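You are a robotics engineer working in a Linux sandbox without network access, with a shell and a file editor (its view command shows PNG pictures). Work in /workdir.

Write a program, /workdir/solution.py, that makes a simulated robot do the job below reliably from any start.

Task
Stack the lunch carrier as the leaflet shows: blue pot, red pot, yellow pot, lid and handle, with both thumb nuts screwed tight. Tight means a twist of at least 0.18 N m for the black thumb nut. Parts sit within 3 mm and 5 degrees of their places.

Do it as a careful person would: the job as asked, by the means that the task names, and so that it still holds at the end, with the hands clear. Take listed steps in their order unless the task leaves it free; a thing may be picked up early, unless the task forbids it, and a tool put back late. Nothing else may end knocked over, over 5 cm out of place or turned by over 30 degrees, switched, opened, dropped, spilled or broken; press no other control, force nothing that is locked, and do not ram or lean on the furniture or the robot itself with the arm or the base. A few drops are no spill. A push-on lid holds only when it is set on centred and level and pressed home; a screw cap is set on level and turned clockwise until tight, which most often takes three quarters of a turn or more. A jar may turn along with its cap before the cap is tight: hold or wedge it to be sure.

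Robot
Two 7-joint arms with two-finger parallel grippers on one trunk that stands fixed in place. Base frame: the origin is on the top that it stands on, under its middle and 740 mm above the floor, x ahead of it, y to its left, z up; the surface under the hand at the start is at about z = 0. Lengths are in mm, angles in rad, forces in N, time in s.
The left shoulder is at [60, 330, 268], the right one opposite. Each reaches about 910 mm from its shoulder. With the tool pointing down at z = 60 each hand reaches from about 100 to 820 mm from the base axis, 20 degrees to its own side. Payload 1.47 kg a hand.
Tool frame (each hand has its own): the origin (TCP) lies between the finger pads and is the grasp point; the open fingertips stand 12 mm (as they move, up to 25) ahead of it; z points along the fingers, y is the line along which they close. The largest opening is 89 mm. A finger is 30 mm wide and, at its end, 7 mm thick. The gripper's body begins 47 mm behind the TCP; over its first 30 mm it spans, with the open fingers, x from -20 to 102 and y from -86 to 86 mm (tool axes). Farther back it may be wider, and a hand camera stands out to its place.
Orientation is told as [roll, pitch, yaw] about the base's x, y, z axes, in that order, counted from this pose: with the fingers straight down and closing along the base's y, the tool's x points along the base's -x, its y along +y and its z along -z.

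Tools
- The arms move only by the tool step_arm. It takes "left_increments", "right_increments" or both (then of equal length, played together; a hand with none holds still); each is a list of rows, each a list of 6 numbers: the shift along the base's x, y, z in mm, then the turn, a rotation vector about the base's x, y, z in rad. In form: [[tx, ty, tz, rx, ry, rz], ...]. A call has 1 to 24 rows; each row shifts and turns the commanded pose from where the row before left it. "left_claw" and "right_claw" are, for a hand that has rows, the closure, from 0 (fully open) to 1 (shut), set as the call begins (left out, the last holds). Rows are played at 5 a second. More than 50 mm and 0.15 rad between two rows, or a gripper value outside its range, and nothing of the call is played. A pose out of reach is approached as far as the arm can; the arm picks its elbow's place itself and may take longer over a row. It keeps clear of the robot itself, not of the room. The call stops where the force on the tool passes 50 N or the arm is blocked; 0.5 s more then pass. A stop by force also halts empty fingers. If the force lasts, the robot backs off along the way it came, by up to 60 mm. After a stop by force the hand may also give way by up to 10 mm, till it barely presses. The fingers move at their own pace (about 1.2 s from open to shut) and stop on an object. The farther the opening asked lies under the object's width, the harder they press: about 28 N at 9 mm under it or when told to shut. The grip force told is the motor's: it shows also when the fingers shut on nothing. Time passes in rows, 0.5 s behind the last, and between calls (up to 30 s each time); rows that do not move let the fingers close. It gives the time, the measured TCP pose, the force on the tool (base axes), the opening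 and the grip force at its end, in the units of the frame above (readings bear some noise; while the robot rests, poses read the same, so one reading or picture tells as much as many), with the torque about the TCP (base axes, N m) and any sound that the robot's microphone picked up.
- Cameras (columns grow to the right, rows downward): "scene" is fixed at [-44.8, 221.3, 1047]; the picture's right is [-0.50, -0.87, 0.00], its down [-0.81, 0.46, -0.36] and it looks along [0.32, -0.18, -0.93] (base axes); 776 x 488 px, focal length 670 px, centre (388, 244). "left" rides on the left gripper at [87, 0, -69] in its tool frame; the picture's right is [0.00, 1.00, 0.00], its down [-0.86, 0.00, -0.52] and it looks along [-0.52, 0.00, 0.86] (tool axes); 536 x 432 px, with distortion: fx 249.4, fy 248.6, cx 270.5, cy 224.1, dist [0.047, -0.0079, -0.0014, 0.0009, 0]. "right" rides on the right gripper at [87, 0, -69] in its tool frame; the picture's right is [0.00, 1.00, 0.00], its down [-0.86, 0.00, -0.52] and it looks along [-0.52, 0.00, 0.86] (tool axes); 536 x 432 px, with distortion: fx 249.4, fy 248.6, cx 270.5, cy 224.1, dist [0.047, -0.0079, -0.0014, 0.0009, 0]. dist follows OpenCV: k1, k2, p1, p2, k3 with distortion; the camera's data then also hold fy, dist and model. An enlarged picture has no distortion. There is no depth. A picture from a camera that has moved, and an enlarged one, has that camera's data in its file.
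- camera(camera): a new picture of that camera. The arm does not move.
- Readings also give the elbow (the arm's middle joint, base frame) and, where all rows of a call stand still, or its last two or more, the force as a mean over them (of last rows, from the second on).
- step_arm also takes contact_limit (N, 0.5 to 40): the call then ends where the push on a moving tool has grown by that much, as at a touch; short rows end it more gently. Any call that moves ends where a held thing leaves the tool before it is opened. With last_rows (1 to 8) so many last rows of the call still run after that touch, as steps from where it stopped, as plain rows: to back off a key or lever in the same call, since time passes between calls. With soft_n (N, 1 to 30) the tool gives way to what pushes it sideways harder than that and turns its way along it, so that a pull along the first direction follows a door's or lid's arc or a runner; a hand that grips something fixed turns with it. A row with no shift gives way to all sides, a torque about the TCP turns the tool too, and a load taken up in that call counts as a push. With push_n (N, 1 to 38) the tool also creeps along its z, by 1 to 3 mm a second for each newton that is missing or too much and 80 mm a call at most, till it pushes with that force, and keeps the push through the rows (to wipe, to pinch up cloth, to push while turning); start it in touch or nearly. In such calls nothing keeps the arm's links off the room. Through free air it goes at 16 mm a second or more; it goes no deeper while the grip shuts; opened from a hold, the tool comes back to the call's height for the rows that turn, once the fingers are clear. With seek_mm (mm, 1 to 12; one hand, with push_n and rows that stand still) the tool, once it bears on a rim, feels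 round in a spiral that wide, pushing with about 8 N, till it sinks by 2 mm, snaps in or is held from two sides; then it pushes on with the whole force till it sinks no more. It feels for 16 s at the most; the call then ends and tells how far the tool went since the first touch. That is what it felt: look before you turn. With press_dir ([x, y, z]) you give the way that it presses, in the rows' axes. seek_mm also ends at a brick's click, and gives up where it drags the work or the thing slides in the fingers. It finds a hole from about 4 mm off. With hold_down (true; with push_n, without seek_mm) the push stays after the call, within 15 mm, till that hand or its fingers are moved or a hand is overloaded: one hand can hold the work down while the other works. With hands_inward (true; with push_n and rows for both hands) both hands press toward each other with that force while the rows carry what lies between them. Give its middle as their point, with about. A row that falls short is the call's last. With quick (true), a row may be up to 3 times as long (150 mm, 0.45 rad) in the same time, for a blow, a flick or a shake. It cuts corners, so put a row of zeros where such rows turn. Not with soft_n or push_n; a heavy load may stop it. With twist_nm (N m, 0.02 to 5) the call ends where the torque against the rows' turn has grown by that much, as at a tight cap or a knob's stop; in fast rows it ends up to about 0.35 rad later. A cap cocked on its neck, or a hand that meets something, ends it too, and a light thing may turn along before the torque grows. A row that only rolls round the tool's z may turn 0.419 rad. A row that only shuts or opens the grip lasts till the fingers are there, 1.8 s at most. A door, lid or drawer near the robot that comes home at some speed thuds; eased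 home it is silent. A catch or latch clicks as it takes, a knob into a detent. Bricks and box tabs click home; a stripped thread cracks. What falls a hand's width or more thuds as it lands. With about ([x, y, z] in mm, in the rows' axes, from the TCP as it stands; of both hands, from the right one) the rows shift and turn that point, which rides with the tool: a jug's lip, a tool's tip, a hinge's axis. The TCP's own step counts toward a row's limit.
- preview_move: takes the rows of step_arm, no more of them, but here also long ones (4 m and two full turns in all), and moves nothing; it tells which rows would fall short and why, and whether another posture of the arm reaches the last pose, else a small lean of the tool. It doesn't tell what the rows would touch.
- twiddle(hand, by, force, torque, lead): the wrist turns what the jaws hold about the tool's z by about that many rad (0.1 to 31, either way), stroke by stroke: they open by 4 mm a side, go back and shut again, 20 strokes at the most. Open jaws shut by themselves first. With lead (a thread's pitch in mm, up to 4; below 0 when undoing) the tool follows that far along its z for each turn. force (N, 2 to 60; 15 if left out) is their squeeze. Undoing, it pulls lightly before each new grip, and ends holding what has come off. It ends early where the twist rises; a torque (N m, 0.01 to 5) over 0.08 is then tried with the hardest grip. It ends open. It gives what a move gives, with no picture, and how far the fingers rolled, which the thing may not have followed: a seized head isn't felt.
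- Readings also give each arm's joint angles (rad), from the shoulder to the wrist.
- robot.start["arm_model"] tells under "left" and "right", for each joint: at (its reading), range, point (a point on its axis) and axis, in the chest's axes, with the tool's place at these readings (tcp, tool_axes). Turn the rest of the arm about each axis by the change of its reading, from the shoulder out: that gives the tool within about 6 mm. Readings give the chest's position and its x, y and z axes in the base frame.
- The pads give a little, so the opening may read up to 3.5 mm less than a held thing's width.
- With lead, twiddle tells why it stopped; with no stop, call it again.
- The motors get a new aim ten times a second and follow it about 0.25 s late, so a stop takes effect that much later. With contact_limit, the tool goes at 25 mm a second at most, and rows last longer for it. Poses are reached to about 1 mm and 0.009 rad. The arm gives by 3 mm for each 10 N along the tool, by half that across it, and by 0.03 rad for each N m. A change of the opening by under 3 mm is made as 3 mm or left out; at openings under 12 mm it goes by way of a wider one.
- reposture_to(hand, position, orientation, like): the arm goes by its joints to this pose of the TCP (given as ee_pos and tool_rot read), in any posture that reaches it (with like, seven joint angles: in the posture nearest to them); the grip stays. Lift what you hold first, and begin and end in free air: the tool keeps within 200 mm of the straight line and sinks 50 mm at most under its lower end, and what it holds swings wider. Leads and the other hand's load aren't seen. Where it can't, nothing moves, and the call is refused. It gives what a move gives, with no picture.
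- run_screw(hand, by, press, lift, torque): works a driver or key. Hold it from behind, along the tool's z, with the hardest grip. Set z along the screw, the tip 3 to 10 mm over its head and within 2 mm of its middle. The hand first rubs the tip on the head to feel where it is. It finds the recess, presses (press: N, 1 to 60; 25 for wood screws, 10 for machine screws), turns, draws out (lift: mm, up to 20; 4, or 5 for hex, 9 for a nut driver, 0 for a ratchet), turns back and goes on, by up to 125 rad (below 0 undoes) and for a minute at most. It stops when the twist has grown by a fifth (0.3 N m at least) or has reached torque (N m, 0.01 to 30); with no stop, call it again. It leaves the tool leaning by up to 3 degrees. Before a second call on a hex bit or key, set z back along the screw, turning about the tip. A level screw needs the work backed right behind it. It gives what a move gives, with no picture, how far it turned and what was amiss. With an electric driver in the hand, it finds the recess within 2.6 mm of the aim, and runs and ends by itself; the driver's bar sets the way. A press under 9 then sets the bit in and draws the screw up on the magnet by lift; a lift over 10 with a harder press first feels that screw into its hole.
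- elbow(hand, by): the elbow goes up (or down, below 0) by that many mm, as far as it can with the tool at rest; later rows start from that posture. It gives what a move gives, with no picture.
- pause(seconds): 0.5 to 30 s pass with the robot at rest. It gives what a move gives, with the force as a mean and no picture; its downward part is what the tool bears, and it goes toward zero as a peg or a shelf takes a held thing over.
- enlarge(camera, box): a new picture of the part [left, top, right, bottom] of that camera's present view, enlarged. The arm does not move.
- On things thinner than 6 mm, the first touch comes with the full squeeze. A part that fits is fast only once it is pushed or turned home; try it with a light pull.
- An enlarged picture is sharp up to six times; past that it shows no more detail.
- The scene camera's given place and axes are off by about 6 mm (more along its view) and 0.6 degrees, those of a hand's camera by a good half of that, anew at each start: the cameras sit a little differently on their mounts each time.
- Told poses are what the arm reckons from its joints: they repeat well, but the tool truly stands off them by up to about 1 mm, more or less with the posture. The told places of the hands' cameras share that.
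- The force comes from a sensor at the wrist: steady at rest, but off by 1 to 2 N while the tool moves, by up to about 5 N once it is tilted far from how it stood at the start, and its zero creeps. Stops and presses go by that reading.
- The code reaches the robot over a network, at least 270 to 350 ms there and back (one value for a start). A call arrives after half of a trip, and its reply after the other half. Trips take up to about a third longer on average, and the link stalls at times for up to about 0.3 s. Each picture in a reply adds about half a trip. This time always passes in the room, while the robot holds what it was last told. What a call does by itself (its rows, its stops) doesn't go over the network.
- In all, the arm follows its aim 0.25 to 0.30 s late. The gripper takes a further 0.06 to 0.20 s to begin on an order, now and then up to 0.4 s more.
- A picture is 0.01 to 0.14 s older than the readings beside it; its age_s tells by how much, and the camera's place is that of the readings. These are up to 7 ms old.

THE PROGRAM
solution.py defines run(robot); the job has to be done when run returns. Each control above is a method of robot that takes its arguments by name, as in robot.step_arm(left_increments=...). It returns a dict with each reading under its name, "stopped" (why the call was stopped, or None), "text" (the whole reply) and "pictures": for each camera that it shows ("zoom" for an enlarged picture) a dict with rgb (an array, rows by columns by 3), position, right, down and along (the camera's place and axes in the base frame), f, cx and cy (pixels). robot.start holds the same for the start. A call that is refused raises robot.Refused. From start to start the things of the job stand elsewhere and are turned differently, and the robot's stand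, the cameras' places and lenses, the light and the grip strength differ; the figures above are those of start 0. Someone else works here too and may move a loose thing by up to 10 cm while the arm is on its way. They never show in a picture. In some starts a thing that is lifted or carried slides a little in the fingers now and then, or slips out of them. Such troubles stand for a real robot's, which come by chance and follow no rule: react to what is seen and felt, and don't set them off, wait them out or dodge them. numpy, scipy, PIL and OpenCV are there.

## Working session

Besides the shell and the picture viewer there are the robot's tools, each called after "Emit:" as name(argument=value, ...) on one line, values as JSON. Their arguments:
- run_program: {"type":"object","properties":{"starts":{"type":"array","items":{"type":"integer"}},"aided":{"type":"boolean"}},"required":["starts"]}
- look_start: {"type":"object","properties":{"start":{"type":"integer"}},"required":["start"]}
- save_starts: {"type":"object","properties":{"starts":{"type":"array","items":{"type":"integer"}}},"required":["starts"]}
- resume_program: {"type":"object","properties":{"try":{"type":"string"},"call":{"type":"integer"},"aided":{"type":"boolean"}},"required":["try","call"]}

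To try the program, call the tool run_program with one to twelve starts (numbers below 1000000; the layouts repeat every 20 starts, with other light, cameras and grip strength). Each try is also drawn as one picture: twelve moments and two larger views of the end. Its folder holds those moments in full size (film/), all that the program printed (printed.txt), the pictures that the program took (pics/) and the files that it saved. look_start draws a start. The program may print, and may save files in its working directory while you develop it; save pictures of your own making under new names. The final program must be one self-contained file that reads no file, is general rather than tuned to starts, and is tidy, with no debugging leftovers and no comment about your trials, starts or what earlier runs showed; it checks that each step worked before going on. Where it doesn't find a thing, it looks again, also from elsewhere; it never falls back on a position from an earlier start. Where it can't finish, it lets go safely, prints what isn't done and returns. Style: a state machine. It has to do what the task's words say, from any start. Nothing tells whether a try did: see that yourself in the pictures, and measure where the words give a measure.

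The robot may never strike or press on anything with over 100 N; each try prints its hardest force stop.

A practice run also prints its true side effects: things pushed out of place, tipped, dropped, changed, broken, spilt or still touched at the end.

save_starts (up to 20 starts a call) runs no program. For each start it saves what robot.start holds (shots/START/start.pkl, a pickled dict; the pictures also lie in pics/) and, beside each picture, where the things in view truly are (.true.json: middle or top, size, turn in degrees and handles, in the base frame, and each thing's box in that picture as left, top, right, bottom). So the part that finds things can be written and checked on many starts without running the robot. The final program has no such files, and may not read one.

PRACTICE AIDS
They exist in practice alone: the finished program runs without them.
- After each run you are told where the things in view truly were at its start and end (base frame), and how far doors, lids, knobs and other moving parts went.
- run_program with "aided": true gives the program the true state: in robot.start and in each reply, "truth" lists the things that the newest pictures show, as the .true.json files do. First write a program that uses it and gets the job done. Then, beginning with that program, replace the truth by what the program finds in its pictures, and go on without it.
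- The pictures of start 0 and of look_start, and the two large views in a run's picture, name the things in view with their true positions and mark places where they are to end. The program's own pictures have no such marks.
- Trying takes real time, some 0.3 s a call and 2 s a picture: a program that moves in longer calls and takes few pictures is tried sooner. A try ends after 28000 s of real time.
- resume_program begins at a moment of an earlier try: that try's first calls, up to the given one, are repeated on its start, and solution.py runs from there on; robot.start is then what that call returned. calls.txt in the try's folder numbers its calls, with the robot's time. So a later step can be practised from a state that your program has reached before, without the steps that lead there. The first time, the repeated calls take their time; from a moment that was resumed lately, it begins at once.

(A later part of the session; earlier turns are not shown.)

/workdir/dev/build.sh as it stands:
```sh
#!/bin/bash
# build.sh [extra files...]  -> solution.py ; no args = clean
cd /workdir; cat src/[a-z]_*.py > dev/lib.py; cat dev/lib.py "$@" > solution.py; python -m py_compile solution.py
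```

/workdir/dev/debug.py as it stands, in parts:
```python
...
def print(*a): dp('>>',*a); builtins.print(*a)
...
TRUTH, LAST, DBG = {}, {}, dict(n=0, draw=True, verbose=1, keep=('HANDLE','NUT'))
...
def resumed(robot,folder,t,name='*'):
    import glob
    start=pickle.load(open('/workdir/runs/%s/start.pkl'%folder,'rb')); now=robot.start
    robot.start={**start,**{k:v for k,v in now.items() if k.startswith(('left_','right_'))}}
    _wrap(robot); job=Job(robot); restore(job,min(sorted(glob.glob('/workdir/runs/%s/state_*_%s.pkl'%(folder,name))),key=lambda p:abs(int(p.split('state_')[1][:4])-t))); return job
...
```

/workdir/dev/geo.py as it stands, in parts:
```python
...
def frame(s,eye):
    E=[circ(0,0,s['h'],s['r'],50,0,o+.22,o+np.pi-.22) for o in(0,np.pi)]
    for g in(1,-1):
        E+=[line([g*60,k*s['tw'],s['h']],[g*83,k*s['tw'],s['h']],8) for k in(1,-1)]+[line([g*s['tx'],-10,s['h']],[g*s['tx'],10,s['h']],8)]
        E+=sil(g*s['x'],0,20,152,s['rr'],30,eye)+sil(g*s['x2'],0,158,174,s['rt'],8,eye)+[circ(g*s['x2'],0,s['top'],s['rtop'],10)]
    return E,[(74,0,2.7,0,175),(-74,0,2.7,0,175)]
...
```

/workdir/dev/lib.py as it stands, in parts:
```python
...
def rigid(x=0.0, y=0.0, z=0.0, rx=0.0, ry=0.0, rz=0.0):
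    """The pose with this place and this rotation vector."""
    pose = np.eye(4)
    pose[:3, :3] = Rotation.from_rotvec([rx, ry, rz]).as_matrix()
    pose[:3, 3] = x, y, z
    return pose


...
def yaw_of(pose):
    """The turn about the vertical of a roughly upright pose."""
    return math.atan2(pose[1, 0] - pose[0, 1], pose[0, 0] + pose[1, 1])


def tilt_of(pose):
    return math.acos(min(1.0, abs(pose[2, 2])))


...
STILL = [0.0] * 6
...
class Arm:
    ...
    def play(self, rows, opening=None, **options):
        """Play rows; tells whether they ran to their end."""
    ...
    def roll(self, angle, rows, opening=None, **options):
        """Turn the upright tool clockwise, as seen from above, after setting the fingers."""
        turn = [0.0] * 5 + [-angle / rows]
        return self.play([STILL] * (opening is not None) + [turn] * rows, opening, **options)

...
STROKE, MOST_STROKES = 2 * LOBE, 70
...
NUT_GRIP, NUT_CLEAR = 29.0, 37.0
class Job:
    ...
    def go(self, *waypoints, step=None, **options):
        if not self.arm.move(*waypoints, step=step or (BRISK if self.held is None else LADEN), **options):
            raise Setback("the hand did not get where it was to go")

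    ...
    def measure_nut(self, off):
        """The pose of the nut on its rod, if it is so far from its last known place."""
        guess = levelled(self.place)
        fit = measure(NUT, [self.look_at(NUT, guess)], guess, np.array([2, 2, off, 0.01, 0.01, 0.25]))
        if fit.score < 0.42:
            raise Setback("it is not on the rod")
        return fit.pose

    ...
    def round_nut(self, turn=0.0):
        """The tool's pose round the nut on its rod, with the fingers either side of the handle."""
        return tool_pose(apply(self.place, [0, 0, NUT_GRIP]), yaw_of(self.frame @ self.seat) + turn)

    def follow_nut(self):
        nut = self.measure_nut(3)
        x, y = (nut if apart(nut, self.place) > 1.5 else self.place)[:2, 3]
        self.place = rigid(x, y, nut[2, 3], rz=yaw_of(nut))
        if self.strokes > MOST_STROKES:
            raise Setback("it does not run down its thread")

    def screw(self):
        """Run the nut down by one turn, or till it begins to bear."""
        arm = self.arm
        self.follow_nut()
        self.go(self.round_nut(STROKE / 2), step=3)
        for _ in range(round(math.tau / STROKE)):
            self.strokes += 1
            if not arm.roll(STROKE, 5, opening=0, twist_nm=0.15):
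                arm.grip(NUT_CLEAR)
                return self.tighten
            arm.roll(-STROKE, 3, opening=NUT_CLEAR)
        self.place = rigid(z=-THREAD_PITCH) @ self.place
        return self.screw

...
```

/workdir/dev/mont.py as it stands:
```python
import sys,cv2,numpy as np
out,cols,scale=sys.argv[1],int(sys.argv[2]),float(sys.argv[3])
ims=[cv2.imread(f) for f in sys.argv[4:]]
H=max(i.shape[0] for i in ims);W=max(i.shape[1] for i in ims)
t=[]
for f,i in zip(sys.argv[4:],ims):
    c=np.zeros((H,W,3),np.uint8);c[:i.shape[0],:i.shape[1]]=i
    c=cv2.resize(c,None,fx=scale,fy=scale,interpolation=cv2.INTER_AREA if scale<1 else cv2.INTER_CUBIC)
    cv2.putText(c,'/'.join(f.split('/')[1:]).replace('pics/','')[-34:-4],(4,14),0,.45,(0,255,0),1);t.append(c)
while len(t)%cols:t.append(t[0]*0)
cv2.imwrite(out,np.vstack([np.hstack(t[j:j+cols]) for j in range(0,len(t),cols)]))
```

Emit:
run_program(starts=[60,61,62,63,64,65,66,67,68,69,70,71])

```text
start 60: the program ran to its end; ended at 1077 s after 498 calls; force stops 0; side effects: none; picture: runs/034_start60/film.png
truly, at the start (base frame, mm): lunch carrier frame middle [363.0, 185.0, 88.0], turned -141.0 degrees; blue lunch pot middle [421.0, 484.0, 27.0], turned -82.0 degrees; red lunch pot middle [428.0, -59.0, 27.0], turned -91.0 degrees; yellow lunch pot middle [276.0, 464.0, 27.0], turned -82.0 degrees; white lunch pot lid middle [281.0, -27.0, 21.0], turned -91.0 degrees; carrying handle middle [372.0, -186.0, 41.0], turned -1.0 degrees; black thumb nut middle [185.0, -162.0, 8.0], turned -170.0 degrees; black thumb nut middle [290.0, -126.0, 13.0], turned 79.0 degrees; lunch carrier leaflet middle [635.0, 192.0, 133.0], turned -91.0 degrees; brown parts tray middle [355.0, -87.0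, 9.0], turned -91.0 degrees; brown parts tray middle [349.0, 474.0, 7.0], turned -82.0 degrees
truly, at the end (base frame, mm): lunch carrier frame middle [363.0, 187.0, 88.0], turned -142.0 degrees; blue lunch pot middle [363.0, 187.0, 28.0], turned -143.0 degrees; red lunch pot middle [364.0, 188.0, 68.0], turned -143.0 degrees; yellow lunch pot middle [363.0, 187.0, 108.0], turned -143.0 degrees; white lunch pot lid middle [364.0, 187.0, 140.0], turned -78.0 degrees; carrying handle middle [363.0, 188.0, 162.0], turned 37.0 degrees; black thumb nut middle [422.0, 232.0, 170.0], turned -145.0 degrees; black thumb nut middle [304.0, 142.0, 170.0], turned 4.0 degrees; brown parts tray middle [349.0, 474.0, 7.0], turned -82.0 degrees
The carrier is stacked and both nuts are tight.

start 61: the program ran to its end; ended at 997 s after 476 calls; force stops 0; side effects: none; picture: runs/034_start61/film.png
truly, at the start (base frame, mm): lunch carrier frame middle [400.0, 204.0, 88.0], turned 168.0 degrees; blue lunch pot middle [429.0, 459.0, 27.0], turned -85.0 degrees; red lunch pot middle [443.0, -35.0, 27.0], turned -90.0 degrees; yellow lunch pot middle [284.0, 447.0, 27.0], turned -85.0 degrees; white lunch pot lid middle [295.0, -7.0, 21.0], turned -90.0 degrees; carrying handle middle [390.0, -163.0, 41.0], turned 0.0 degrees; black thumb nut middle [344.0, -213.0, 8.0], turned -23.0 degrees; black thumb nut middle [130.0, -80.0, 8.0], turned 19.0 degrees; brown parts tray middle [370.0, -65.0, 9.0], turned -90.0 degrees; lunch carrier leaflet middle [635.0, 195.0, 133.0], turned -90.0 degrees
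truly, at the end (base frame, mm): lunch carrier frame middle [401.0, 204.0, 88.0], turned 166.0 degrees; blue lunch pot middle [402.0, 204.0, 28.0], turned 166.0 degrees; red lunch pot middle [401.0, 204.0, 68.0], turned -14.0 degrees; yellow lunch pot middle [402.0, 204.0, 108.0], turned 165.0 degrees; white lunch pot lid middle [402.0, 202.0, 140.0], turned -81.0 degrees; carrying handle middle [402.0, 204.0, 162.0], turned 165.0 degrees; black thumb nut middle [473.0, 186.0, 170.0], turned 59.0 degrees; black thumb nut middle [330.0, 222.0, 169.0], turned 39.0 degrees; brown parts tray middle [356.0, 453.0, 7.0], turned -85.0 degrees
The carrier is stacked and both nuts are tight.

start 62: the program ran to its end; ended at 1231 s after 561 calls; force stops 0; side effects: none; picture: runs/034_start62/film.png
truly, at the start (base frame, mm): lunch carrier frame middle [384.0, 207.0, 88.0], turned -66.0 degrees; blue lunch pot middle [435.0, 464.0, 27.0], turned -94.0 degrees; red lunch pot middle [443.0, -35.0, 27.0], turned -90.0 degrees; yellow lunch pot middle [289.0, 474.0, 27.0], turned -94.0 degrees; white lunch pot lid middle [295.0, -7.0, 21.0], turned -90.0 degrees; carrying handle middle [390.0, -163.0, 41.0], turned 0.0 degrees; black thumb nut middle [258.0, -157.0, 13.0], turned 118.0 degrees; black thumb nut middle [166.0, -167.0, 8.0], turned -80.0 degrees; brown parts tray middle [370.0, -65.0, 9.0], turned -90.0 degrees; lunch carrier leaflet middle [635.0, 195.0, 133.0], turned -90.0 degrees; brown parts tray middle [362.0, 469.0, 7.0], turned -94.0 degrees
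truly, at the end (base frame, mm): lunch carrier frame middle [371.0, 234.0, 88.0], turned -66.0 degrees; blue lunch pot middle [372.0, 234.0, 28.0], turned -66.0 degrees; red lunch pot middle [371.0, 234.0, 68.0], turned -66.0 degrees; yellow lunch pot middle [371.0, 233.0, 108.0], turned -66.0 degrees; white lunch pot lid middle [370.0, 232.0, 140.0], turned -84.0 degrees; carrying handle middle [370.0, 233.0, 162.0], turned 114.0 degrees; black thumb nut middle [401.0, 166.0, 170.0], turned 128.0 degrees; black thumb nut middle [342.0, 301.0, 169.0], turned -37.0 degrees; brown parts tray middle [362.0, 469.0, 7.0], turned -94.0 degrees
nut: the carrier is not where it was
The carrier is stacked and both nuts are tight.

start 63: the program ran to its end; ended at 1053 s after 491 calls; force stops 0; side effects: none; picture: runs/034_start63/film.png
truly, at the start (base frame, mm): lunch carrier frame middle [379.0, 109.0, 88.0], turned -101.0 degrees; blue lunch pot middle [430.0, 355.0, 27.0], turned -91.0 degrees; red lunch pot middle [438.0, -130.0, 27.0], turned -88.0 degrees; yellow lunch pot middle [284.0, 357.0, 27.0], turned -91.0 degrees; white lunch pot lid middle [289.0, -108.0, 21.0], turned -88.0 degrees; carrying handle middle [391.0, -260.0, 41.0], turned 2.0 degrees; black thumb nut middle [124.0, -175.0, 8.0], turned 169.0 degrees; black thumb nut middle [296.0, -196.0, 13.0], turned -172.0 degrees; brown parts tray middle [367.0, -163.0, 9.0], turned -88.0 degrees; lunch carrier leaflet middle [635.0, 95.0, 133.0], turned -90.0 degrees; brown parts tray middle [357.0, 356.0, 7.0], turned -91.0 degrees
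truly, at the end (base frame, mm): lunch carrier frame middle [375.0, 105.0, 88.0], turned -106.0 degrees; blue lunch pot middle [375.0, 104.0, 28.0], turned -106.0 degrees; red lunch pot middle [375.0, 105.0, 68.0], turned -106.0 degrees; yellow lunch pot middle [375.0, 104.0, 108.0], turned 74.0 degrees; white lunch pot lid middle [376.0, 105.0, 140.0], turned -85.0 degrees; carrying handle middle [375.0, 105.0, 162.0], turned 74.0 degrees; black thumb nut middle [396.0, 176.0, 169.0], turned 135.0 degrees; black thumb nut middle [355.0, 33.0, 170.0], turned 174.0 degrees; brown parts tray middle [357.0, 356.0, 7.0], turned -91.0 degrees
The carrier is stacked and both nuts are tight.

start 64: the program ran to its end; ended at 1131 s after 521 calls; force stops 0; side effects: none; picture: runs/034_start64/film.png
truly, at the start (base frame, mm): lunch carrier frame middle [387.0, 158.0, 88.0], turned 27.0 degrees; blue lunch pot middle [426.0, 410.0, 27.0], turned -95.0 degrees; red lunch pot middle [430.0, -101.0, 27.0], turned -87.0 degrees; yellow lunch pot middle [281.0, 423.0, 27.0], turned -95.0 degrees; white lunch pot lid middle [281.0, -81.0, 21.0], turned -87.0 degrees; carrying handle middle [384.0, -232.0, 41.0], turned 3.0 degrees; black thumb nut middle [285.0, -199.0, 13.0], turned -85.0 degrees; black thumb nut middle [196.0, -211.0, 8.0], turned -134.0 degrees; brown parts tray middle [359.0, -135.0, 9.0], turned -87.0 degrees; lunch carrier leaflet middle [632.0, 128.0, 133.0], turned -90.0 degrees; brown parts tray middle [354.0, 417.0, 7.0], turned -95.0 degrees
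truly, at the end (base frame, mm): lunch carrier frame middle [382.0, 163.0, 88.0], turned 18.0 degrees; blue lunch pot middle [384.0, 163.0, 28.0], turned -162.0 degrees; red lunch pot middle [383.0, 164.0, 68.0], turned -162.0 degrees; yellow lunch pot middle [382.0, 164.0, 108.0], turned 17.0 degrees; white lunch pot lid middle [382.0, 164.0, 140.0], turned -81.0 degrees; carrying handle middle [382.0, 163.0, 162.0], turned 17.0 degrees; black thumb nut middle [312.0, 140.0, 170.0], turned -167.0 degrees; black thumb nut middle [453.0, 186.0, 169.0], turned -5.0 degrees; brown parts tray middle [354.0, 417.0, 7.0], turned -95.0 degrees
The carrier is stacked and both nuts are tight.

start 65: the program ran to its end; ended at 1313 s after 550 calls; force stops 0; side effects: none; picture: runs/034_start65/film.png
truly, at the start (base frame, mm): lunch carrier frame middle [414.0, 177.0, 88.0], turned 0.0 degrees; blue lunch pot middle [419.0, 404.0, 27.0], turned -88.0 degrees; red lunch pot middle [431.0, -89.0, 27.0], turned -86.0 degrees; yellow lunch pot middle [274.0, 456.0, 27.0], turned 99.0 degrees; white lunch pot lid middle [281.0, -71.0, 21.0], turned -86.0 degrees; carrying handle middle [387.0, -220.0, 41.0], turned 4.0 degrees; black thumb nut middle [249.0, -242.0, 13.0], turned -82.0 degrees; lunch carrier leaflet middle [634.0, 140.0, 133.0], turned -90.0 degrees; brown parts tray middle [360.0, -124.0, 9.0], turned -86.0 degrees; brown parts tray middle [346.0, 401.0, 7.0], turned -88.0 degrees
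truly, at the end (base frame, mm): lunch carrier frame middle [408.0, 187.0, 88.0], turned -12.0 degrees; blue lunch pot middle [408.0, 187.0, 28.0], turned 168.0 degrees; red lunch pot middle [407.0, 187.0, 68.0], turned -12.0 degrees; yellow lunch pot middle [407.0, 186.0, 108.0], turned -11.0 degrees; white lunch pot lid middle [408.0, 186.0, 140.0], turned -85.0 degrees; carrying handle middle [407.0, 187.0, 162.0], turned 168.0 degrees; black thumb nut middle [480.0, 171.0, 169.0], turned 110.0 degrees; black thumb nut middle [335.0, 202.0, 170.0], turned 165.0 degrees; brown parts tray middle [346.0, 401.0, 7.0], turned -88.0 degrees
handle: it is not on the carrier
handle: it is not to be seen
The carrier is stacked and both nuts are tight.

start 66: the program ran to its end; ended at 1140 s after 511 calls; force stops 0; side effects: none; picture: runs/034_start66/film.png
truly, at the start (base frame, mm): lunch carrier frame middle [364.0, 128.0, 88.0], turned 177.0 degrees; blue lunch pot middle [424.0, 376.0, 27.0], turned -95.0 degrees; red lunch pot middle [443.0, -85.0, 27.0], turned -90.0 degrees; yellow lunch pot middle [279.0, 388.0, 27.0], turned -95.0 degrees; white lunch pot lid middle [295.0, -57.0, 21.0], turned -90.0 degrees; carrying handle middle [390.0, -213.0, 41.0], turned 0.0 degrees; black thumb nut middle [242.0, -203.0, 13.0], turned 7.0 degrees; black thumb nut middle [157.0, -158.0, 8.0], turned 113.0 degrees; lunch carrier leaflet middle [635.0, 145.0, 133.0], turned -90.0 degrees; brown parts tray middle [370.0, -115.0, 9.0], turned -90.0 degrees; brown parts tray middle [352.0, 382.0, 7.0], turned -95.0 degrees
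truly, at the end (base frame, mm): lunch carrier frame middle [357.0, 130.0, 88.0], turned 173.0 degrees; blue lunch pot middle [357.0, 129.0, 28.0], turned -7.0 degrees; red lunch pot middle [357.0, 130.0, 68.0], turned -7.0 degrees; yellow lunch pot middle [356.0, 129.0, 108.0], turned 173.0 degrees; white lunch pot lid middle [356.0, 130.0, 140.0], turned -84.0 degrees; carrying handle middle [356.0, 129.0, 162.0], turned 173.0 degrees; black thumb nut middle [430.0, 121.0, 170.0], turned -105.0 degrees; black thumb nut middle [283.0, 139.0, 170.0], turned 35.0 degrees; brown parts tray middle [352.0, 382.0, 7.0], turned -95.0 degrees
nut: it is not where it was
The carrier is stacked and both nuts are tight.

start 67: the program ran to its end; ended at 1142 s after 538 calls; force stops 0; side effects: none; picture: runs/034_start67/film.png
truly, at the start (base frame, mm): lunch carrier frame middle [312.0, 148.0, 88.0], turned 11.0 degrees; blue lunch pot middle [415.0, 406.0, 27.0], turned -87.0 degrees; red lunch pot middle [443.0, -85.0, 27.0], turned -90.0 degrees; yellow lunch pot middle [270.0, 397.0, 27.0], turned -87.0 degrees; white lunch pot lid middle [295.0, -57.0, 21.0], turned -90.0 degrees; carrying handle middle [390.0, -213.0, 41.0], turned 0.0 degrees; black thumb nut middle [320.0, -155.0, 13.0], turned -90.0 degrees; black thumb nut middle [116.0, -208.0, 8.0], turned -104.0 degrees; brown parts tray middle [370.0, -115.0, 9.0], turned -90.0 degrees; lunch carrier leaflet middle [635.0, 145.0, 133.0], turned -90.0 degrees; brown parts tray middle [343.0, 402.0, 7.0], turned -87.0 degrees
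truly, at the end (base frame, mm): lunch carrier frame middle [307.0, 152.0, 88.0], turned 3.0 degrees; blue lunch pot middle [307.0, 152.0, 28.0], turned 3.0 degrees; red lunch pot middle [307.0, 153.0, 68.0], turned 3.0 degrees; yellow lunch pot middle [307.0, 152.0, 108.0], turned 3.0 degrees; white lunch pot lid middle [307.0, 153.0, 140.0], turned -87.0 degrees; carrying handle middle [306.0, 152.0, 162.0], turned -177.0 degrees; black thumb nut middle [233.0, 148.0, 170.0], turned 172.0 degrees; black thumb nut middle [381.0, 156.0, 169.0], turned 119.0 degrees; brown parts tray middle [343.0, 402.0, 7.0], turned -87.0 degrees
nut: the fingers missed it
The carrier is stacked and both nuts are tight.

start 68: the program ran to its end; ended at 1065 s after 512 calls; force stops 0; side effects: none; picture: runs/034_start68/film.png
truly, at the start (base frame, mm): lunch carrier frame middle [350.0, 96.0, 88.0], turned 22.0 degrees; blue lunch pot middle [417.0, 368.0, 27.0], turned -90.0 degrees; red lunch pot middle [446.0, -138.0, 27.0], turned -90.0 degrees; yellow lunch pot middle [264.0, 409.0, 27.0], turned -80.0 degrees; white lunch pot lid middle [298.0, -110.0, 21.0], turned -90.0 degrees; carrying handle middle [393.0, -266.0, 41.0], turned 0.0 degrees; black thumb nut middle [268.0, -218.0, 13.0], turned 167.0 degrees; black thumb nut middle [183.0, -218.0, 8.0], turned 0.0 degrees; brown parts tray middle [373.0, -168.0, 9.0], turned -90.0 degrees; lunch carrier leaflet middle [635.0, 95.0, 133.0], turned -90.0 degrees; brown parts tray middle [344.0, 368.0, 7.0], turned -90.0 degrees
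truly, at the end (base frame, mm): lunch carrier frame middle [347.0, 97.0, 88.0], turned 19.0 degrees; blue lunch pot middle [348.0, 97.0, 28.0], turned -161.0 degrees; red lunch pot middle [348.0, 98.0, 68.0], turned -161.0 degrees; yellow lunch pot middle [347.0, 97.0, 108.0], turned 19.0 degrees; white lunch pot lid middle [347.0, 98.0, 140.0], turned -82.0 degrees; carrying handle middle [347.0, 98.0, 162.0], turned 19.0 degrees; black thumb nut middle [277.0, 73.0, 170.0], turned 73.0 degrees; black thumb nut middle [417.0, 122.0, 169.0], turned -83.0 degrees; brown parts tray middle [344.0, 368.0, 7.0], turned -90.0 degrees
The carrier is stacked and both nuts are tight.

start 69: the program ran to its end; ended at 1274 s after 587 calls; force stops 0; side effects: none; picture: runs/034_start69/film.png
truly, at the start (base frame, mm): lunch carrier frame middle [339.0, 104.0, 88.0], turned -179.0 degrees; blue lunch pot middle [371.0, 349.0, 27.0], turned -98.0 degrees; red lunch pot middle [393.0, -135.0, 27.0], turned -90.0 degrees; yellow lunch pot middle [226.0, 368.0, 27.0], turned -98.0 degrees; white lunch pot lid middle [245.0, -107.0, 21.0], turned -90.0 degrees; carrying handle middle [340.0, -263.0, 41.0], turned 0.0 degrees; black thumb nut middle [189.0, -274.0, 13.0], turned -116.0 degrees; black thumb nut middle [76.0, -235.0, 8.0], turned -71.0 degrees; lunch carrier leaflet middle [585.0, 95.0, 133.0], turned -90.0 degrees; brown parts tray middle [320.0, -165.0, 9.0], turned -90.0 degrees
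truly, at the end (base frame, mm): lunch carrier frame middle [337.0, 104.0, 88.0], turned 180.0 degrees; blue lunch pot middle [337.0, 103.0, 28.0], turned 0.0 degrees; red lunch pot middle [337.0, 104.0, 68.0], turned 0.0 degrees; yellow lunch pot middle [337.0, 104.0, 108.0], turned 179.0 degrees; white lunch pot lid middle [337.0, 104.0, 140.0], turned -78.0 degrees; carrying handle middle [337.0, 104.0, 162.0], turned 180.0 degrees; black thumb nut middle [263.0, 104.0, 170.0], turned -172.0 degrees; black thumb nut middle [411.0, 103.0, 169.0], turned 179.0 degrees; brown parts tray middle [299.0, 358.0, 7.0], turned -98.0 degrees
The carrier is stacked and both nuts are tight.

start 70: the program ran to its end; ended at 1135 s after 536 calls; force stops 0; side effects: none; picture: runs/034_start70/film.png
truly, at the start (base frame, mm): lunch carrier frame middle [319.0, 157.0, 88.0], turned 97.0 degrees; blue lunch pot middle [418.0, 430.0, 27.0], turned -88.0 degrees; red lunch pot middle [443.0, -85.0, 27.0], turned -90.0 degrees; yellow lunch pot middle [272.0, 425.0, 27.0], turned -88.0 degrees; white lunch pot lid middle [295.0, -57.0, 21.0], turned -90.0 degrees; carrying handle middle [390.0, -213.0, 41.0], turned 0.0 degrees; black thumb nut middle [246.0, -171.0, 13.0], turned -81.0 degrees; black thumb nut middle [138.0, -172.0, 8.0], turned 81.0 degrees; brown parts tray middle [370.0, -115.0, 9.0], turned -90.0 degrees; lunch carrier leaflet middle [635.0, 145.0, 133.0], turned -90.0 degrees; brown parts tray middle [345.0, 428.0, 7.0], turned -88.0 degrees
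truly, at the end (base frame, mm): lunch carrier frame middle [318.0, 160.0, 88.0], turned 93.0 degrees; blue lunch pot middle [319.0, 160.0, 28.0], turned -87.0 degrees; red lunch pot middle [318.0, 160.0, 68.0], turned -87.0 degrees; yellow lunch pot middle [319.0, 160.0, 108.0], turned 93.0 degrees; white lunch pot lid middle [320.0, 161.0, 140.0], turned -80.0 degrees; carrying handle middle [319.0, 161.0, 162.0], turned 93.0 degrees; black thumb nut middle [323.0, 86.0, 170.0], turned -76.0 degrees; black thumb nut middle [314.0, 234.0, 169.0], turned 95.0 degrees; brown parts tray middle [345.0, 428.0, 7.0], turned -88.0 degrees
nut: it is not where it was
The carrier is stacked and both nuts are tight.

start 71: the program ran to its end; ended at 1074 s after 495 calls; force stops 0; side effects: none; picture: runs/034_start71/film.png
truly, at the start (base frame, mm): lunch carrier frame middle [412.0, 153.0, 88.0], turned 4.0 degrees; blue lunch pot middle [423.0, 436.0, 27.0], turned -85.0 degrees; red lunch pot middle [443.0, -85.0, 27.0], turned -90.0 degrees; yellow lunch pot middle [278.0, 424.0, 27.0], turned -85.0 degrees; white lunch pot lid middle [295.0, -57.0, 21.0], turned -90.0 degrees; carrying handle middle [390.0, -213.0, 41.0], turned 0.0 degrees; black thumb nut middle [142.0, -134.0, 8.0], turned -102.0 degrees; brown parts tray middle [370.0, -115.0, 9.0], turned -90.0 degrees; lunch carrier leaflet middle [635.0, 145.0, 133.0], turned -90.0 degrees; brown parts tray middle [350.0, 430.0, 7.0], turned -85.0 degrees
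truly, at the end (base frame, mm): lunch carrier frame middle [409.0, 153.0, 88.0], turned 2.0 degrees; blue lunch pot middle [408.0, 154.0, 28.0], turned -179.0 degrees; red lunch pot middle [410.0, 154.0, 68.0], turned 1.0 degrees; yellow lunch pot middle [410.0, 153.0, 108.0], turned -179.0 degrees; white lunch pot lid middle [411.0, 153.0, 140.0], turned -76.0 degrees; carrying handle middle [409.0, 153.0, 162.0], turned -179.0 degrees; black thumb nut middle [335.0, 152.0, 170.0], turned 148.0 degrees; black thumb nut middle [483.0, 155.0, 170.0], turned 31.0 degrees; brown parts tray middle [350.0, 430.0, 7.0], turned -85.0 degrees
The carrier is stacked and both nuts are tight.
```

```bash
cd /workdir; f() { grep -v ' nut_at.*None' runs/034_start$1/dbg.txt | grep -B$3 -A$4 "$2" | cut -c1-170; echo ------; }; f 62 'carrier is not' 14 10; f 65 'not on the carrier' 12 14;  f 67 'fingers missed' 6 10
```

```text
   tw 2 5 1 5 2 4 2 6 2 6 0
744s screw nut 
   m96 NUT [337.5 301.8 163.2]/176.1/t0.2 sc 0.64 n 122  
   tw 2 4 1 1 2 2 1 3 2 5 1
772s screw nut 
   m97 NUT [336.8 302.6 162. ]/-170.0/t0.1 sc 0.67 n 122  
   ! step_arm stopped in row 6 (left hand): the torque grew by the amount  [337.1, 302.9, 191.1] [-0.1, 1.8, -0.2] 28.1
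   tw 2 1 2 -7 1
783s tighten nut 
   m98 NUT [337.3 304.3 162.3]/170.9/t0.1 sc 0.72 n 122  
   tw 1 5 10 13 12 12 14 15 2 3 2
800s inspect_nut nut 
   m99 carrier [380.6 206.2   1.9]/114.2/t0.1 sc 0.17 n 259  
802s seek_carrier nut 
>> nut: the carrier is not where it was
808s recover nut 
815s inspect_nut nut 
   m100 carrier [366.4 236.1  -0.4]/114.7/t0.4 sc 0.51 n 255  
   m101 NUT [337.3 304.6 162.2]/117.8/t0.1 sc 0.68 n 119  
819s take_nut nut 
   m102 NUT [337.1 304.6 161.5]/118.5/t0.5 sc 0.69 n 122  
830s tighten nut 
   m103 NUT [337.  304.5 161.6]/118.0/t0.1 sc 0.68 n 122  
   tw 2 4 14 13 17 15 3 2 1
842s inspect_nut nut 
------
   m46 FRAME [413.5 178.1   0.5]/-0.8/t0.1 sc 0.31 n 166 [0.27, 0.33, 0.22] 
   m47 HANDLE [414.  177.2 185. ]/179.0/t0.3 sc 0.63 n 166  
   slid [ 0.5 -0.1  0.7  0.2  0.   0.1] held [-0.8  0.3 64.1] open 17.2
423s thread handle 
426s lower handle 
   ! step_arm stopped in row 11 (right hand): the force on the tool change [412.4, 177.7, 188.8] [-0.3, 0.1, 0.6] 17.6
   m48 HANDLE [413.8 177.4 125.4]/179.1/t0.1 sc 0.57 n 167  
   slid [-0.7 -0.5 -0.7  0.2 -0.2  0. ] held [-1.5 -0.2 63.4] open 17.6
438s inspect handle 
   m49 HANDLE [413.1 178.2 126.3]/179.4/t0.5 sc 0.40 n 211  
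   m50 HANDLE [413.1 178.2 126.3]/179.4/t0.5 sc 0.40 n 211  
   m51 HANDLE [413.1 180.7 126.3]/179.3/t4.3 sc 0.39 n 209  
>> handle: it is not on the carrier
441s recover handle 
   extra {'right hand out of reach, approached as far as the arm can': 'row 1'}
455s inspect handle 
   m52 HANDLE [413.5 177.4 126.1]/179.3/t0.8 sc 0.42 n 207  
   m53 HANDLE [413.6 180.6 126.2]/179.3/t4.2 sc 0.39 n 209  
   m54 HANDLE [413.5 177.4 126.1]/179.3/t0.8 sc 0.42 n 207  
458s search handle 
   m55 HANDLE [ 387.5 -218.3   11.4]/1.2/t13.1 sc 0.11 n 252  
   m56 HANDLE [ 371.2 -250.6   22.6]/3.0/t14.5 sc 0.19 n 214  
   m57 HANDLE [ 350.8 -243.3    9.1]/8.4/t40.6 sc 0.18 n 234  
   m58 HANDLE [ 394.2 -228.7   11.7]/5.6/t7.3 sc 0.13 n 244  
   m59 HANDLE [ 379.4 -259.6    9.1]/0.9/t27.2 sc 0.25 n 217  
   m60 HANDLE [ 461.2 -282.3    2.5]/29.9/t75.1 sc 0.24 n 289  
   m61 TOPPLED_HANDLE [ -84.1 -161.3    5.9]/90.7/t7.6 sc 0.34 n 137  
------
   m53 nut_at [ 318.3 -154.3] NUTS [ 317.8 -154.8   -2.9]/19.1/t0.0 0.73
   m69 nut_at [ 129.9 -202.4] NUTS [ 116.3 -208.6    3.8]/0.0/t0.0 0.46
444s approach nut 
   grasp right open 36 lean -0.30 yaw -1.68 
   m77 nut_at [ 116.3 -208.6] NUTS [ 115.7 -208.6   -0. ]/0.0/t0.0 0.59
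472s pick nut 
>> nut: the fingers missed it
481s recover nut 
487s search nut 
   m81 nut_at [  52.2 -200.9] NUTS [  52.9 -200.7    3.1]/7.2/t0.0 0.59
   m85 nut_at [ 318.1 -153.6] NUTS [ 317.5 -153.6    6.4]/18.0/t0.0 0.69
490s approach nut 
   grasp right open 36 lean -0.50 yaw -0.50 
   m105 nut_at [  52.9 -200.7] NUTS [  53.2 -201.     0.1]/7.2/t0.0 0.64
517s pick nut 
   m106 NUT [  43.8 -195.3   33.3]/6.1/t1.2 sc 0.58 n 112  
   slid [ 1.1  0.9 -0.9  0.7  1.1  1. ] held [10.7  0.4 30.7] open 26.9
------
```

```bash
cd /workdir && for s in $(seq 60 71); do echo "== $s"; grep -A6 's tighten' runs/034_start$s/dbg.txt | grep '   tw' | grep -v 'tw\( -\?[0-3]\)\{11\}$' | cut -c6-150 | tail -4; done
```

```text
== 60
 -1 -1 15 13 13 -1 -1 -1
 -1 -9 14 17 18 24 20 12 13 -1 0
 0 -14 16 -1 27 32 23 34 0 0 -1
 0 -2 27 23 19 9 15 37 16 36 0 0 0
== 61
 0 3 7 5 7 4 5 10 0
 1 0 -4 4 12 11 9 8 3 17 30 0
 1 14 32 33 28 0 1 0
 0 0 37 35 37 1 0 -1
== 62
 2 4 14 13 17 15 3 2 1
 2 3 14 16 22 26 27 24 32 1 1 1
 1 3 21 13 1 33 30 32 1 2 1
 3 -2 17 10 -4 49 49 48 2 1 2
== 63
 -1 0 7 12 13 15 0 0 0
 -1 0 3 6 7 10 9 7 10 4 -1
 -1 -6 -5 19 19 16 14 13 28 27 29 0 -1 0
 0 4 34 27 33 -1 -1 -1
== 64
 -1 0 7 13 14 12 0 0 0
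 0 2 8 3 12 16 15 14 25 23 29 23 1
 0 0 15 7 31 26 29 2 1 1
 0 -2 14 2 36 23 29 32 1 -1 2
== 65
 0 0 -4 14 11 11 13 14 0 1 1
 1 3 7 12 10 10 17 17 2
 1 1 12 19 19 20 15 21 13 -3 27 29 35 1 1 2
 1 -8 -5 25 30 32 31 0 0 1
== 66
 1 2 11 13 14 17 0 1 1
 0 -6 -5 13 17 7 19 28 26 24 34 1 0 0
 0 1 33 32 26 1 0 0
== 67
 -1 -2 -1 4 19 14 24 20 25 28 -1 -1 -1
 -1 6 22 26 24 19 4 20 23 0 0 -1
 -2 1 13 -4 27 28 29 -1 -1 0
 -3 -14 -5 25 28 29 -1 -1 -2
== 68
 -1 -4 -4 6 7 12 14 20 -1
 -2 1 20 19 22 28 18 34 -1 -2 -3
 -3 -1 27 30 23 -3 -3 -3
 -2 1 36 45 41 -2 -2 -1
== 69
 -1 2 -1 5 6 19 21 19 25 25 21 -1 -1 -1
 0 1 19 6 1 25 24 28 30 -1 -1 -1
 0 3 19 12 0 31 28 32 0 0 -1
 -1 2 8 -8 33 39 36 -1 -1 -2
== 70
 -1 5 6 11 8 15 8 12 14 20 15 0
 -1 0 18 14 1 16 25 21 21 24 -1 -1 -1
 -1 2 10 -1 -6 34 31 30 -1 -1 -2
 -1 -4 22 15 4 -8 43 43 38 -1 -2 -2
== 71
 4 4 12 17 20 17 1 1 2
 1 4 9 20 21 21 18 6 -5 25 3
 1 4 11 0 32 27 26 25 34 2 1 3
 1 1 20 17 5 31 35 37 2 2 0
```

```bash
cd /workdir && grep -v ' nut_at' runs/034_start62/dbg.txt | awk '/s start_nut/{c++} c==1' | grep -v '  tw' | cut -c1-110 | head -32; grep 'FRAME\|carrier ' runs/034_start62/dbg.txt | cut -c1-80 | tail -12; python dev/mont.py tmp/m.png 3 0.8 runs/034_start65/m049_HANDLE.jpg runs/034_start65/m052_HANDLE.jpg runs/034_start65/m048_HANDLE.jpg; for s in $(seq 60 71); do echo -n "$s: "; grep -A1 's inspect [a-m,r-z]' runs/034_start$s/dbg.txt | grep ' sc ' | awk '{for(i=1;i<=NF;i++) if($i=="sc") printf "%s %s  ",$2,$(i+1)}'; echo; done
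```

```text
600s start_nut nut 
   ! step_arm stopped in row 13 (left hand): the force on the tool changed [352.8, 274.0, 196.4] [0.8, 0.4, -0
   m90 NUT [352.9 273.6 168.3]/179.8/t2.1 sc 0.66 n 103  
   slid [ 0.8  0.2  0.   0.   2.2 -0.1] held [ 1.6  0.1 28.1] open 26.0
606s screw nut 
   m91 NUT [352.6 274.3 167.7]/179.4/t0.1 sc 0.69 n 123  
636s screw nut 
   m92 NUT [347.4 282.7 167.1]/165.3/t0.1 sc 0.66 n 121  
663s screw nut 
   m93 NUT [346.1 284.9 166. ]/169.4/t0.2 sc 0.67 n 123  
688s screw nut 
   m94 NUT [345.9 286.3 164.8]/170.8/t0.2 sc 0.67 n 123  
717s screw nut 
   m95 NUT [339.  296.6 164.2]/177.3/t0.1 sc 0.66 n 121  
744s screw nut 
   m96 NUT [337.5 301.8 163.2]/176.1/t0.2 sc 0.64 n 122  
772s screw nut 
   m97 NUT [336.8 302.6 162. ]/-170.0/t0.1 sc 0.67 n 122  
   ! step_arm stopped in row 6 (left hand): the torque grew by the amount  [337.1, 302.9, 191.1] [-0.1, 1.8, -
783s tighten nut 
   m98 NUT [337.3 304.3 162.3]/170.9/t0.1 sc 0.72 n 122  
800s inspect_nut nut 
   m99 carrier [380.6 206.2   1.9]/114.2/t0.1 sc 0.17 n 259  
802s seek_carrier nut 
>> nut: the carrier is not where it was
808s recover nut 
815s inspect_nut nut 
   m100 carrier [366.4 236.1  -0.4]/114.7/t0.4 sc 0.51 n 255  
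   m101 NUT [337.3 304.6 162.2]/117.8/t0.1 sc 0.68 n 119  
819s take_nut nut 
   m102 NUT [337.1 304.6 161.5]/118.5/t0.5 sc 0.69 n 122  
830s tighten nut 
   m99 carrier [380.6 206.2   1.9]/114.2/t0.1 sc 0.17 n 259  
802s seek_carrier nut 
>> nut: the carrier is not where it was
   m100 carrier [366.4 236.1  -0.4]/114.7/t0.4 sc 0.51 n 255  
   m104 carrier [366.4 235.7  -0.2]/114.7/t0.4 sc 0.50 n 256  
   m163 carrier [367.  235.7   0.4]/115.9/t0.6 sc 0.54 n 583 [0.58, 0.52] 
   m165 FRAME [368.8 237.8  -0.1]/115.7/t0.1 sc 0.48 n 105 [0.42, 0.49, 0.53] 
   m176 carrier [370.2 232.2   0.4]/114.2/t0.2 sc 0.47 n 274  
   m180 carrier [370.4 232.1   0.2]/114.3/t0.2 sc 0.45 n 264  
   m182 carrier [369.3 232.   -0.7]/114.0/t0.2 sc 0.52 n 259  
   m186 carrier [369.3 231.5  -0.7]/113.2/t0.2 sc 0.52 n 256  
>> The carrier is stacked and both nuts are tight.
60: POT 0.51  POT 0.57  POT 0.60  LID 0.76  HANDLE 0.53  
61: POT 0.53  POT 0.58  POT 0.60  LID 0.75  HANDLE 0.51  
62: POT 0.53  POT 0.54  POT 0.58  LID 0.76  HANDLE 0.42  
63: POT 0.53  POT 0.58  POT 0.61  LID 0.77  HANDLE 0.53  
64: POT 0.55  POT 0.57  POT 0.58  LID 0.74  HANDLE 0.49  
65: POT 0.55  POT 0.56  POT 0.62  LID 0.74  HANDLE 0.40  HANDLE 0.42  HANDLE 0.56  
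66: POT 0.58  POT 0.57  POT 0.60  LID 0.75  HANDLE 0.46  
67: POT 0.57  POT 0.58  POT 0.57  LID 0.74  HANDLE 0.52  
68: POT 0.54  POT 0.58  POT 0.57  LID 0.72  HANDLE 0.51  
69: POT 0.56  POT 0.57  POT 0.58  LID 0.75  HANDLE 0.48  
70: POT 0.55  POT 0.57  POT 0.60  LID 0.77  HANDLE 0.46  
71: POT 0.55  POT 0.55  POT 0.56  LID 0.73  HANDLE 0.49  
```

View /workdir/tmp/m.png

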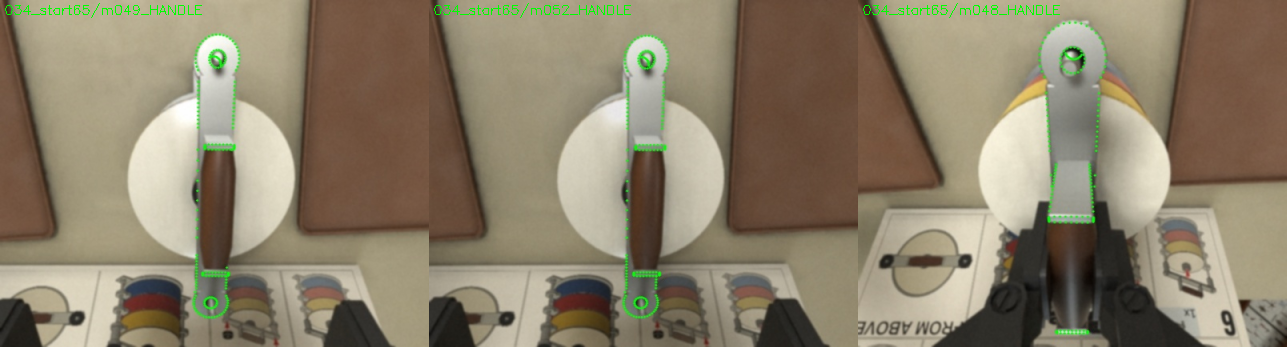

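```bash
cd /workdir && awk '$1>604 && $1<720' runs/034_start62/log.txt | sed 's/step_arm //; s/left_claw/c/; s/twist_nm/tw/' | cut -c1-170
```

```text
606.5 l n1 {'c': 0.58} | [352.8, 274.0, 196.4] [0.0, -0.042, 1.971] F[0.1, 0.1, -0.6] T[0.02, 0.01, 0.02] op37.3 q3 0.10 q7 -0.99 
609.2 l n5 {} | [353.1, 273.3, 196.8] [-0.005, 0.003, 2.602] F[0.1, -0.1, -0.4] T[0.04, 0.01, 0.02] op37.3 q3 0.19 q7 -0.45 
611.7 l n6 {'tw': 0.15, 'c': 1.0} | [351.9, 273.4, 196.7] [-0.005, 0.003, 1.345] F[-3.7, 2.4, 1.3] T[0.07, -0.02, 0.01] op26.0 q3 -0.07 q7 -1.57 
613.8 l n4 {'c': 0.58} | [352.8, 272.6, 196.6] [-0.005, 0.0, 2.608] F[0.1, 0.1, -0.6] T[0.02, 0.02, 0.02] op37.3 q3 0.20 q7 -0.44 
616.5 l n6 {'tw': 0.15, 'c': 1.0} | [351.9, 273.6, 196.8] [-0.002, -0.001, 1.348] F[-3.6, 2.8, 1.3] T[0.09, -0.06, 0.06] op28.1 q3 -0.06 q7 -1.57 
619.0 l n4 {'c': 0.58} | [352.6, 272.4, 196.8] [-0.005, -0.004, 2.611] F[-0.1, 0.0, -0.6] T[0.02, -0.02, 0.01] op36.8 q3 0.17 q7 -0.43 
621.5 l n6 {'tw': 0.15, 'c': 1.0} | [351.8, 273.6, 197.4] [0.0, -0.002, 1.351] F[-3.6, 3.0, 1.5] T[0.08, 0.02, 0.06] op26.0 q3 -0.08 q7 -1.55 
624.5 l n4 {'c': 0.58} | [352.6, 272.8, 197.2] [-0.007, -0.003, 2.609] F[-0.1, -0.3, -0.5] T[0.08, -0.02, 0.02] op37.3 q3 0.16 q7 -0.42 
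627.2 l n6 {'tw': 0.15, 'c': 1.0} | [351.7, 273.5, 197.8] [0.001, -0.003, 1.347] F[-4.2, 3.8, 2.7] T[0.16, 0.01, 0.07] op27.6 q3 -0.10 q7 -1.54 
630.1 l n4 {'c': 0.58} | [353.3, 272.7, 197.3] [-0.004, 0.002, 2.606] F[0.6, 0.4, -0.3] T[0.06, -0.01, 0.01] op36.8 q3 0.14 q7 -0.41 
632.5 l n6 {'tw': 0.15, 'c': 1.0} | [351.5, 274.4, 197.8] [0.002, -0.004, 1.347] F[-5.4, 5.3, 4.8] T[0.33, 0.09, 0.09] op26.0 q3 -0.11 q7 -1.54 
635.5 l n4 {'c': 0.58} | [353.5, 273.4, 197.3] [-0.007, 0.0, 2.613] F[1.1, 2.4, -0.8] T[0.1, -0.03, -0.01] op37.5 q3 0.13 q7 -0.40 
638.1 l n4 {} | [346.5, 281.8, 196.0] [0.003, 0.002, 2.588] F[0.2, -0.2, -0.5] T[0.07, 0.02, 0.02] op37.3 q3 0.10 q7 -0.45 
640.6 l n6 {'tw': 0.15, 'c': 1.0} | [346.1, 282.2, 195.7] [0.005, 0.002, 1.328] F[-2.8, -0.7, 0.6] T[0.08, -0.02, 0.04] op27.6 q3 -0.15 q7 -1.56 
642.6 l n4 {'c': 0.58} | [347.0, 282.0, 195.4] [0.005, -0.001, 2.59] F[0.3, -0.3, -0.7] T[0.08, 0.05, 0.02] op36.3 q3 0.09 q7 -0.44 
645.4 l n6 {'tw': 0.15, 'c': 1.0} | [346.2, 282.3, 195.5] [0.007, 0.0, 1.331] F[-0.2, 2.3, -0.9] T[0.08, 0.26, 0.06] op26.0 q3 -0.14 q7 -1.56 
647.5 l n4 {'c': 0.58} | [346.7, 282.3, 195.4] [0.0, 0.002, 2.595] F[0.0, 0.1, -0.5] T[0.02, 0.0, 0.02] op37.3 q3 0.10 q7 -0.44 
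650.0 l n6 {'tw': 0.15, 'c': 1.0} | [345.7, 282.0, 195.8] [0.005, -0.002, 1.332] F[-3.5, 2.8, 1.6] T[0.08, 0.0, 0.05] op28.1 q3 -0.15 q7 -1.55 
652.7 l n4 {'c': 0.58} | [347.1, 281.4, 195.9] [0.005, -0.002, 2.597] F[0.4, -0.3, -0.5] T[0.07, 0.05, 0.02] op36.8 q3 0.09 q7 -0.43 
655.2 l n6 {'tw': 0.15, 'c': 1.0} | [345.9, 282.5, 195.8] [0.007, -0.001, 1.328] F[-3.2, 2.3, 1.0] T[0.11, 0.0, 0.06] op26.0 q3 -0.16 q7 -1.55 
657.5 l n4 {'c': 0.58} | [347.1, 281.8, 195.5] [0.005, 0.002, 2.595] F[0.2, -0.2, -0.4] T[0.06, 0.02, 0.02] op37.3 q3 0.07 q7 -0.43 
660.0 l n6 {'tw': 0.15, 'c': 1.0} | [345.2, 282.6, 195.5] [0.009, 0.004, 1.33] F[-2.6, 3.2, 0.9] T[0.21, 0.13, 0.06] op28.1 q3 -0.18 q7 -1.55 
662.7 l n4 {'c': 0.58} | [346.8, 282.3, 195.7] [0.002, -0.004, 2.592] F[0.4, -0.2, -0.3] T[0.07, 0.05, 0.02] op36.8 q3 0.07 q7 -0.42 
664.7 l n1 {} | [346.1, 284.3, 194.5] [0.002, 0.009, 2.599] F[0.4, -0.3, -0.4] T[0.07, 0.04, 0.02] op36.8 q3 0.06 q7 -0.43 
667.4 l n6 {'tw': 0.15, 'c': 1.0} | [345.7, 284.5, 194.4] [0.004, 0.005, 1.337] F[-1.7, -0.5, -0.4] T[0.1, -0.02, 0.0] op27.1 q3 -0.19 q7 -1.54 
669.5 l n4 {'c': 0.58} | [345.9, 284.3, 195.0] [-0.002, 0.002, 2.597] F[0.6, -0.2, -0.3] T[0.06, 0.07, 0.02] op37.3 q3 0.06 q7 -0.42 
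672.2 l n6 {'tw': 0.15, 'c': 1.0} | [345.4, 284.4, 195.3] [-0.002, 0.005, 1.337] F[-2.2, -1.3, 0.5] T[0.05, 0.05, 0.05] op26.0 q3 -0.20 q7 -1.54 
674.3 l n4 {'c': 0.58} | [346.0, 284.4, 195.3] [-0.003, 0.001, 2.603] F[0.6, -0.3, -0.3] T[0.07, 0.08, 0.02] op37.3 q3 0.05 q7 -0.41 
676.8 l n6 {'tw': 0.15, 'c': 1.0} | [345.3, 284.9, 195.1] [0.007, 0.003, 1.34] F[-2.8, -1.1, 0.8] T[0.05, 0.08, 0.05] op28.1 q3 -0.20 q7 -1.53 
678.8 l n4 {'c': 0.58} | [346.2, 284.4, 195.3] [0.002, 0.003, 2.604] F[0.4, -0.1, -0.5] T[0.06, 0.05, 0.02] op36.8 q3 0.06 q7 -0.42 
681.3 l n6 {'tw': 0.15, 'c': 1.0} | [345.3, 284.5, 195.1] [0.0, 0.005, 1.337] F[-2.1, -0.1, 0.7] T[0.05, 0.04, 0.05] op26.0 q3 -0.20 q7 -1.54 
683.4 l n4 {'c': 0.58} | [346.0, 284.7, 195.2] [-0.001, 0.003, 2.6] F[0.5, 0.0, -0.3] T[0.04, 0.06, 0.02] op37.3 q3 0.06 q7 -0.41 
686.0 l n6 {'tw': 0.15, 'c': 1.0} | [345.1, 285.2, 195.1] [0.003, 0.004, 1.34] F[-2.8, 2.6, 1.4] T[0.02, 0.02, 0.05] op28.1 q3 -0.20 q7 -1.53 
688.5 l n4 {'c': 0.58} | [346.6, 284.4, 195.1] [0.0, 0.002, 2.599] F[0.7, -0.1, -0.2] T[0.05, 0.1, 0.02] op36.8 q3 0.05 q7 -0.41 
690.5 l n1 {} | [344.9, 285.2, 194.0] [0.0, 0.002, 2.595] F[0.6, -0.2, -0.3] T[0.07, 0.08, 0.02] op36.8 q3 0.05 q7 -0.42 
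693.2 l n6 {'tw': 0.15, 'c': 1.0} | [344.5, 285.4, 194.1] [0.0, 0.0, 1.338] F[-1.2, 2.9, 0.5] T[0.06, 0.06, 0.05] op26.0 q3 -0.20 q7 -1.53 
695.0 l n4 {'c': 0.58} | [345.3, 285.1, 193.7] [0.002, 0.003, 2.606] F[0.5, 0.0, -0.5] T[0.03, 0.07, 0.02] op37.3 q3 0.04 q7 -0.41 
697.9 l n6 {'tw': 0.15, 'c': 1.0} | [344.6, 285.9, 194.0] [0.005, 0.005, 1.34] F[-2.8, 3.3, 1.5] T[0.19, 0.09, 0.06] op27.6 q3 -0.21 q7 -1.53 
700.5 l n4 {'c': 0.58} | [345.7, 285.1, 193.5] [0.003, 0.002, 2.606] F[0.2, -0.2, -0.6] T[0.07, 0.03, 0.02] op36.8 q3 0.04 q7 -0.41 
703.2 l n6 {'tw': 0.15, 'c': 1.0} | [344.7, 285.4, 194.1] [0.007, 0.0, 1.338] F[-3.1, 2.8, 1.5] T[0.09, 0.05, 0.07] op26.0 q3 -0.21 q7 -1.52 
705.7 l n4 {'c': 0.58} | [345.7, 285.1, 193.6] [-0.003, 0.002, 2.602] F[0.4, -0.1, -0.5] T[0.04, 0.05, 0.02] op37.3 q3 0.04 q7 -0.40 
708.2 l n6 {'tw': 0.15, 'c': 1.0} | [344.1, 286.0, 194.4] [0.007, 0.002, 1.34] F[-4.0, 3.7, 2.1] T[0.18, 0.11, 0.07] op27.1 q3 -0.22 q7 -1.52 
711.1 l n4 {'c': 0.58} | [346.5, 285.1, 194.1] [0.001, 0.002, 2.6] F[2.5, 1.6, -0.8] T[0.06, -0.03, -0.02] op37.5 q3 0.03 q7 -0.41 
713.9 l n6 {'tw': 0.15, 'c': 1.0} | [344.2, 285.8, 194.4] [0.007, 0.0, 1.349] F[-4.0, 4.2, 2.7] T[0.23, 0.05, 0.1] op26.0 q3 -0.22 q7 -1.51 
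716.8 l n4 {'c': 0.58} | [346.8, 286.0, 194.5] [-0.001, 0.007, 2.602] F[1.8, 2.5, 0.1] T[0.09, 0.0, -0.04] op37.5 q3 0.02 q7 -0.40 
719.6 l n5 {} | [337.4, 295.9, 192.5] [0.005, 0.0, 2.597] F[0.5, -0.1, -0.3] T[0.05, 0.06, 0.02] op37.3 q3 0.00 q7 -0.43 
```

```bash
cd /workdir; grep -n ' 60[4-9]\.' runs/034_start62/calls.txt; cat > dev/x_walk.py <<'E'

def run(robot):
    job=resumed(robot,'034_start62',606,'screw'); arm=job.arm; DBG.update(verbose=0,draw=False,keep=())
    mode,gain=open('/workdir/tmp/mode.txt').read().split(); gain=float(gain)
    job.follow_nut(); job.go(job.round_nut(STROKE/2),step=3)
    F=lambda: np.array(LAST['arm'][arm.name+'_force'])
    yaw=yaw_of(job.frame@job.seat); Rm=rigid(rz=yaw)[:2,:2]
    Minv=np.linalg.inv([[0.346,-0.476],[0.476,1.345]])
    for i in range(22):
        rest=F(); h0=arm.pose[:2,3].copy()
        arm.roll(STROKE,5,opening=0,twist_nm=0.15,**({'soft_n':gain} if mode=='soft' else {}))
        f=(F()-rest)[:2]; tw=arm.twist; tl=tilt_of(arm.pose); h1=arm.pose[:2,3].copy()
        give={'plain':0*f,'soft':0*f,'f':gain*f,'m':gain*Rm@Minv@Rm.T@f}[mode]
        arm.play([STILL]+[[give[0]/3,give[1]/3,0,0,0,STROKE/3]]*3,NUT_CLEAR)
        job.place=job.measure_nut(2)
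        builtins.print(i,'hand',h0,h1-h0,'F',Rm.T@f,'tw %.2f tilt %.3f'%(tw,tl),'nut',job.place[:3,3],'e',Rm.T@(job.place-arm.pose)[:2,3])
E
echo "plain 0" > tmp/mode.txt; dev/build.sh dev/debug.py dev/x_walk.py
```

```text
254:254 604.0 s step_arm
255:255 604.3 s enlarge
256:256 606.5 s step_arm
257:257 606.8 s enlarge
258:258 609.2 s step_arm
```

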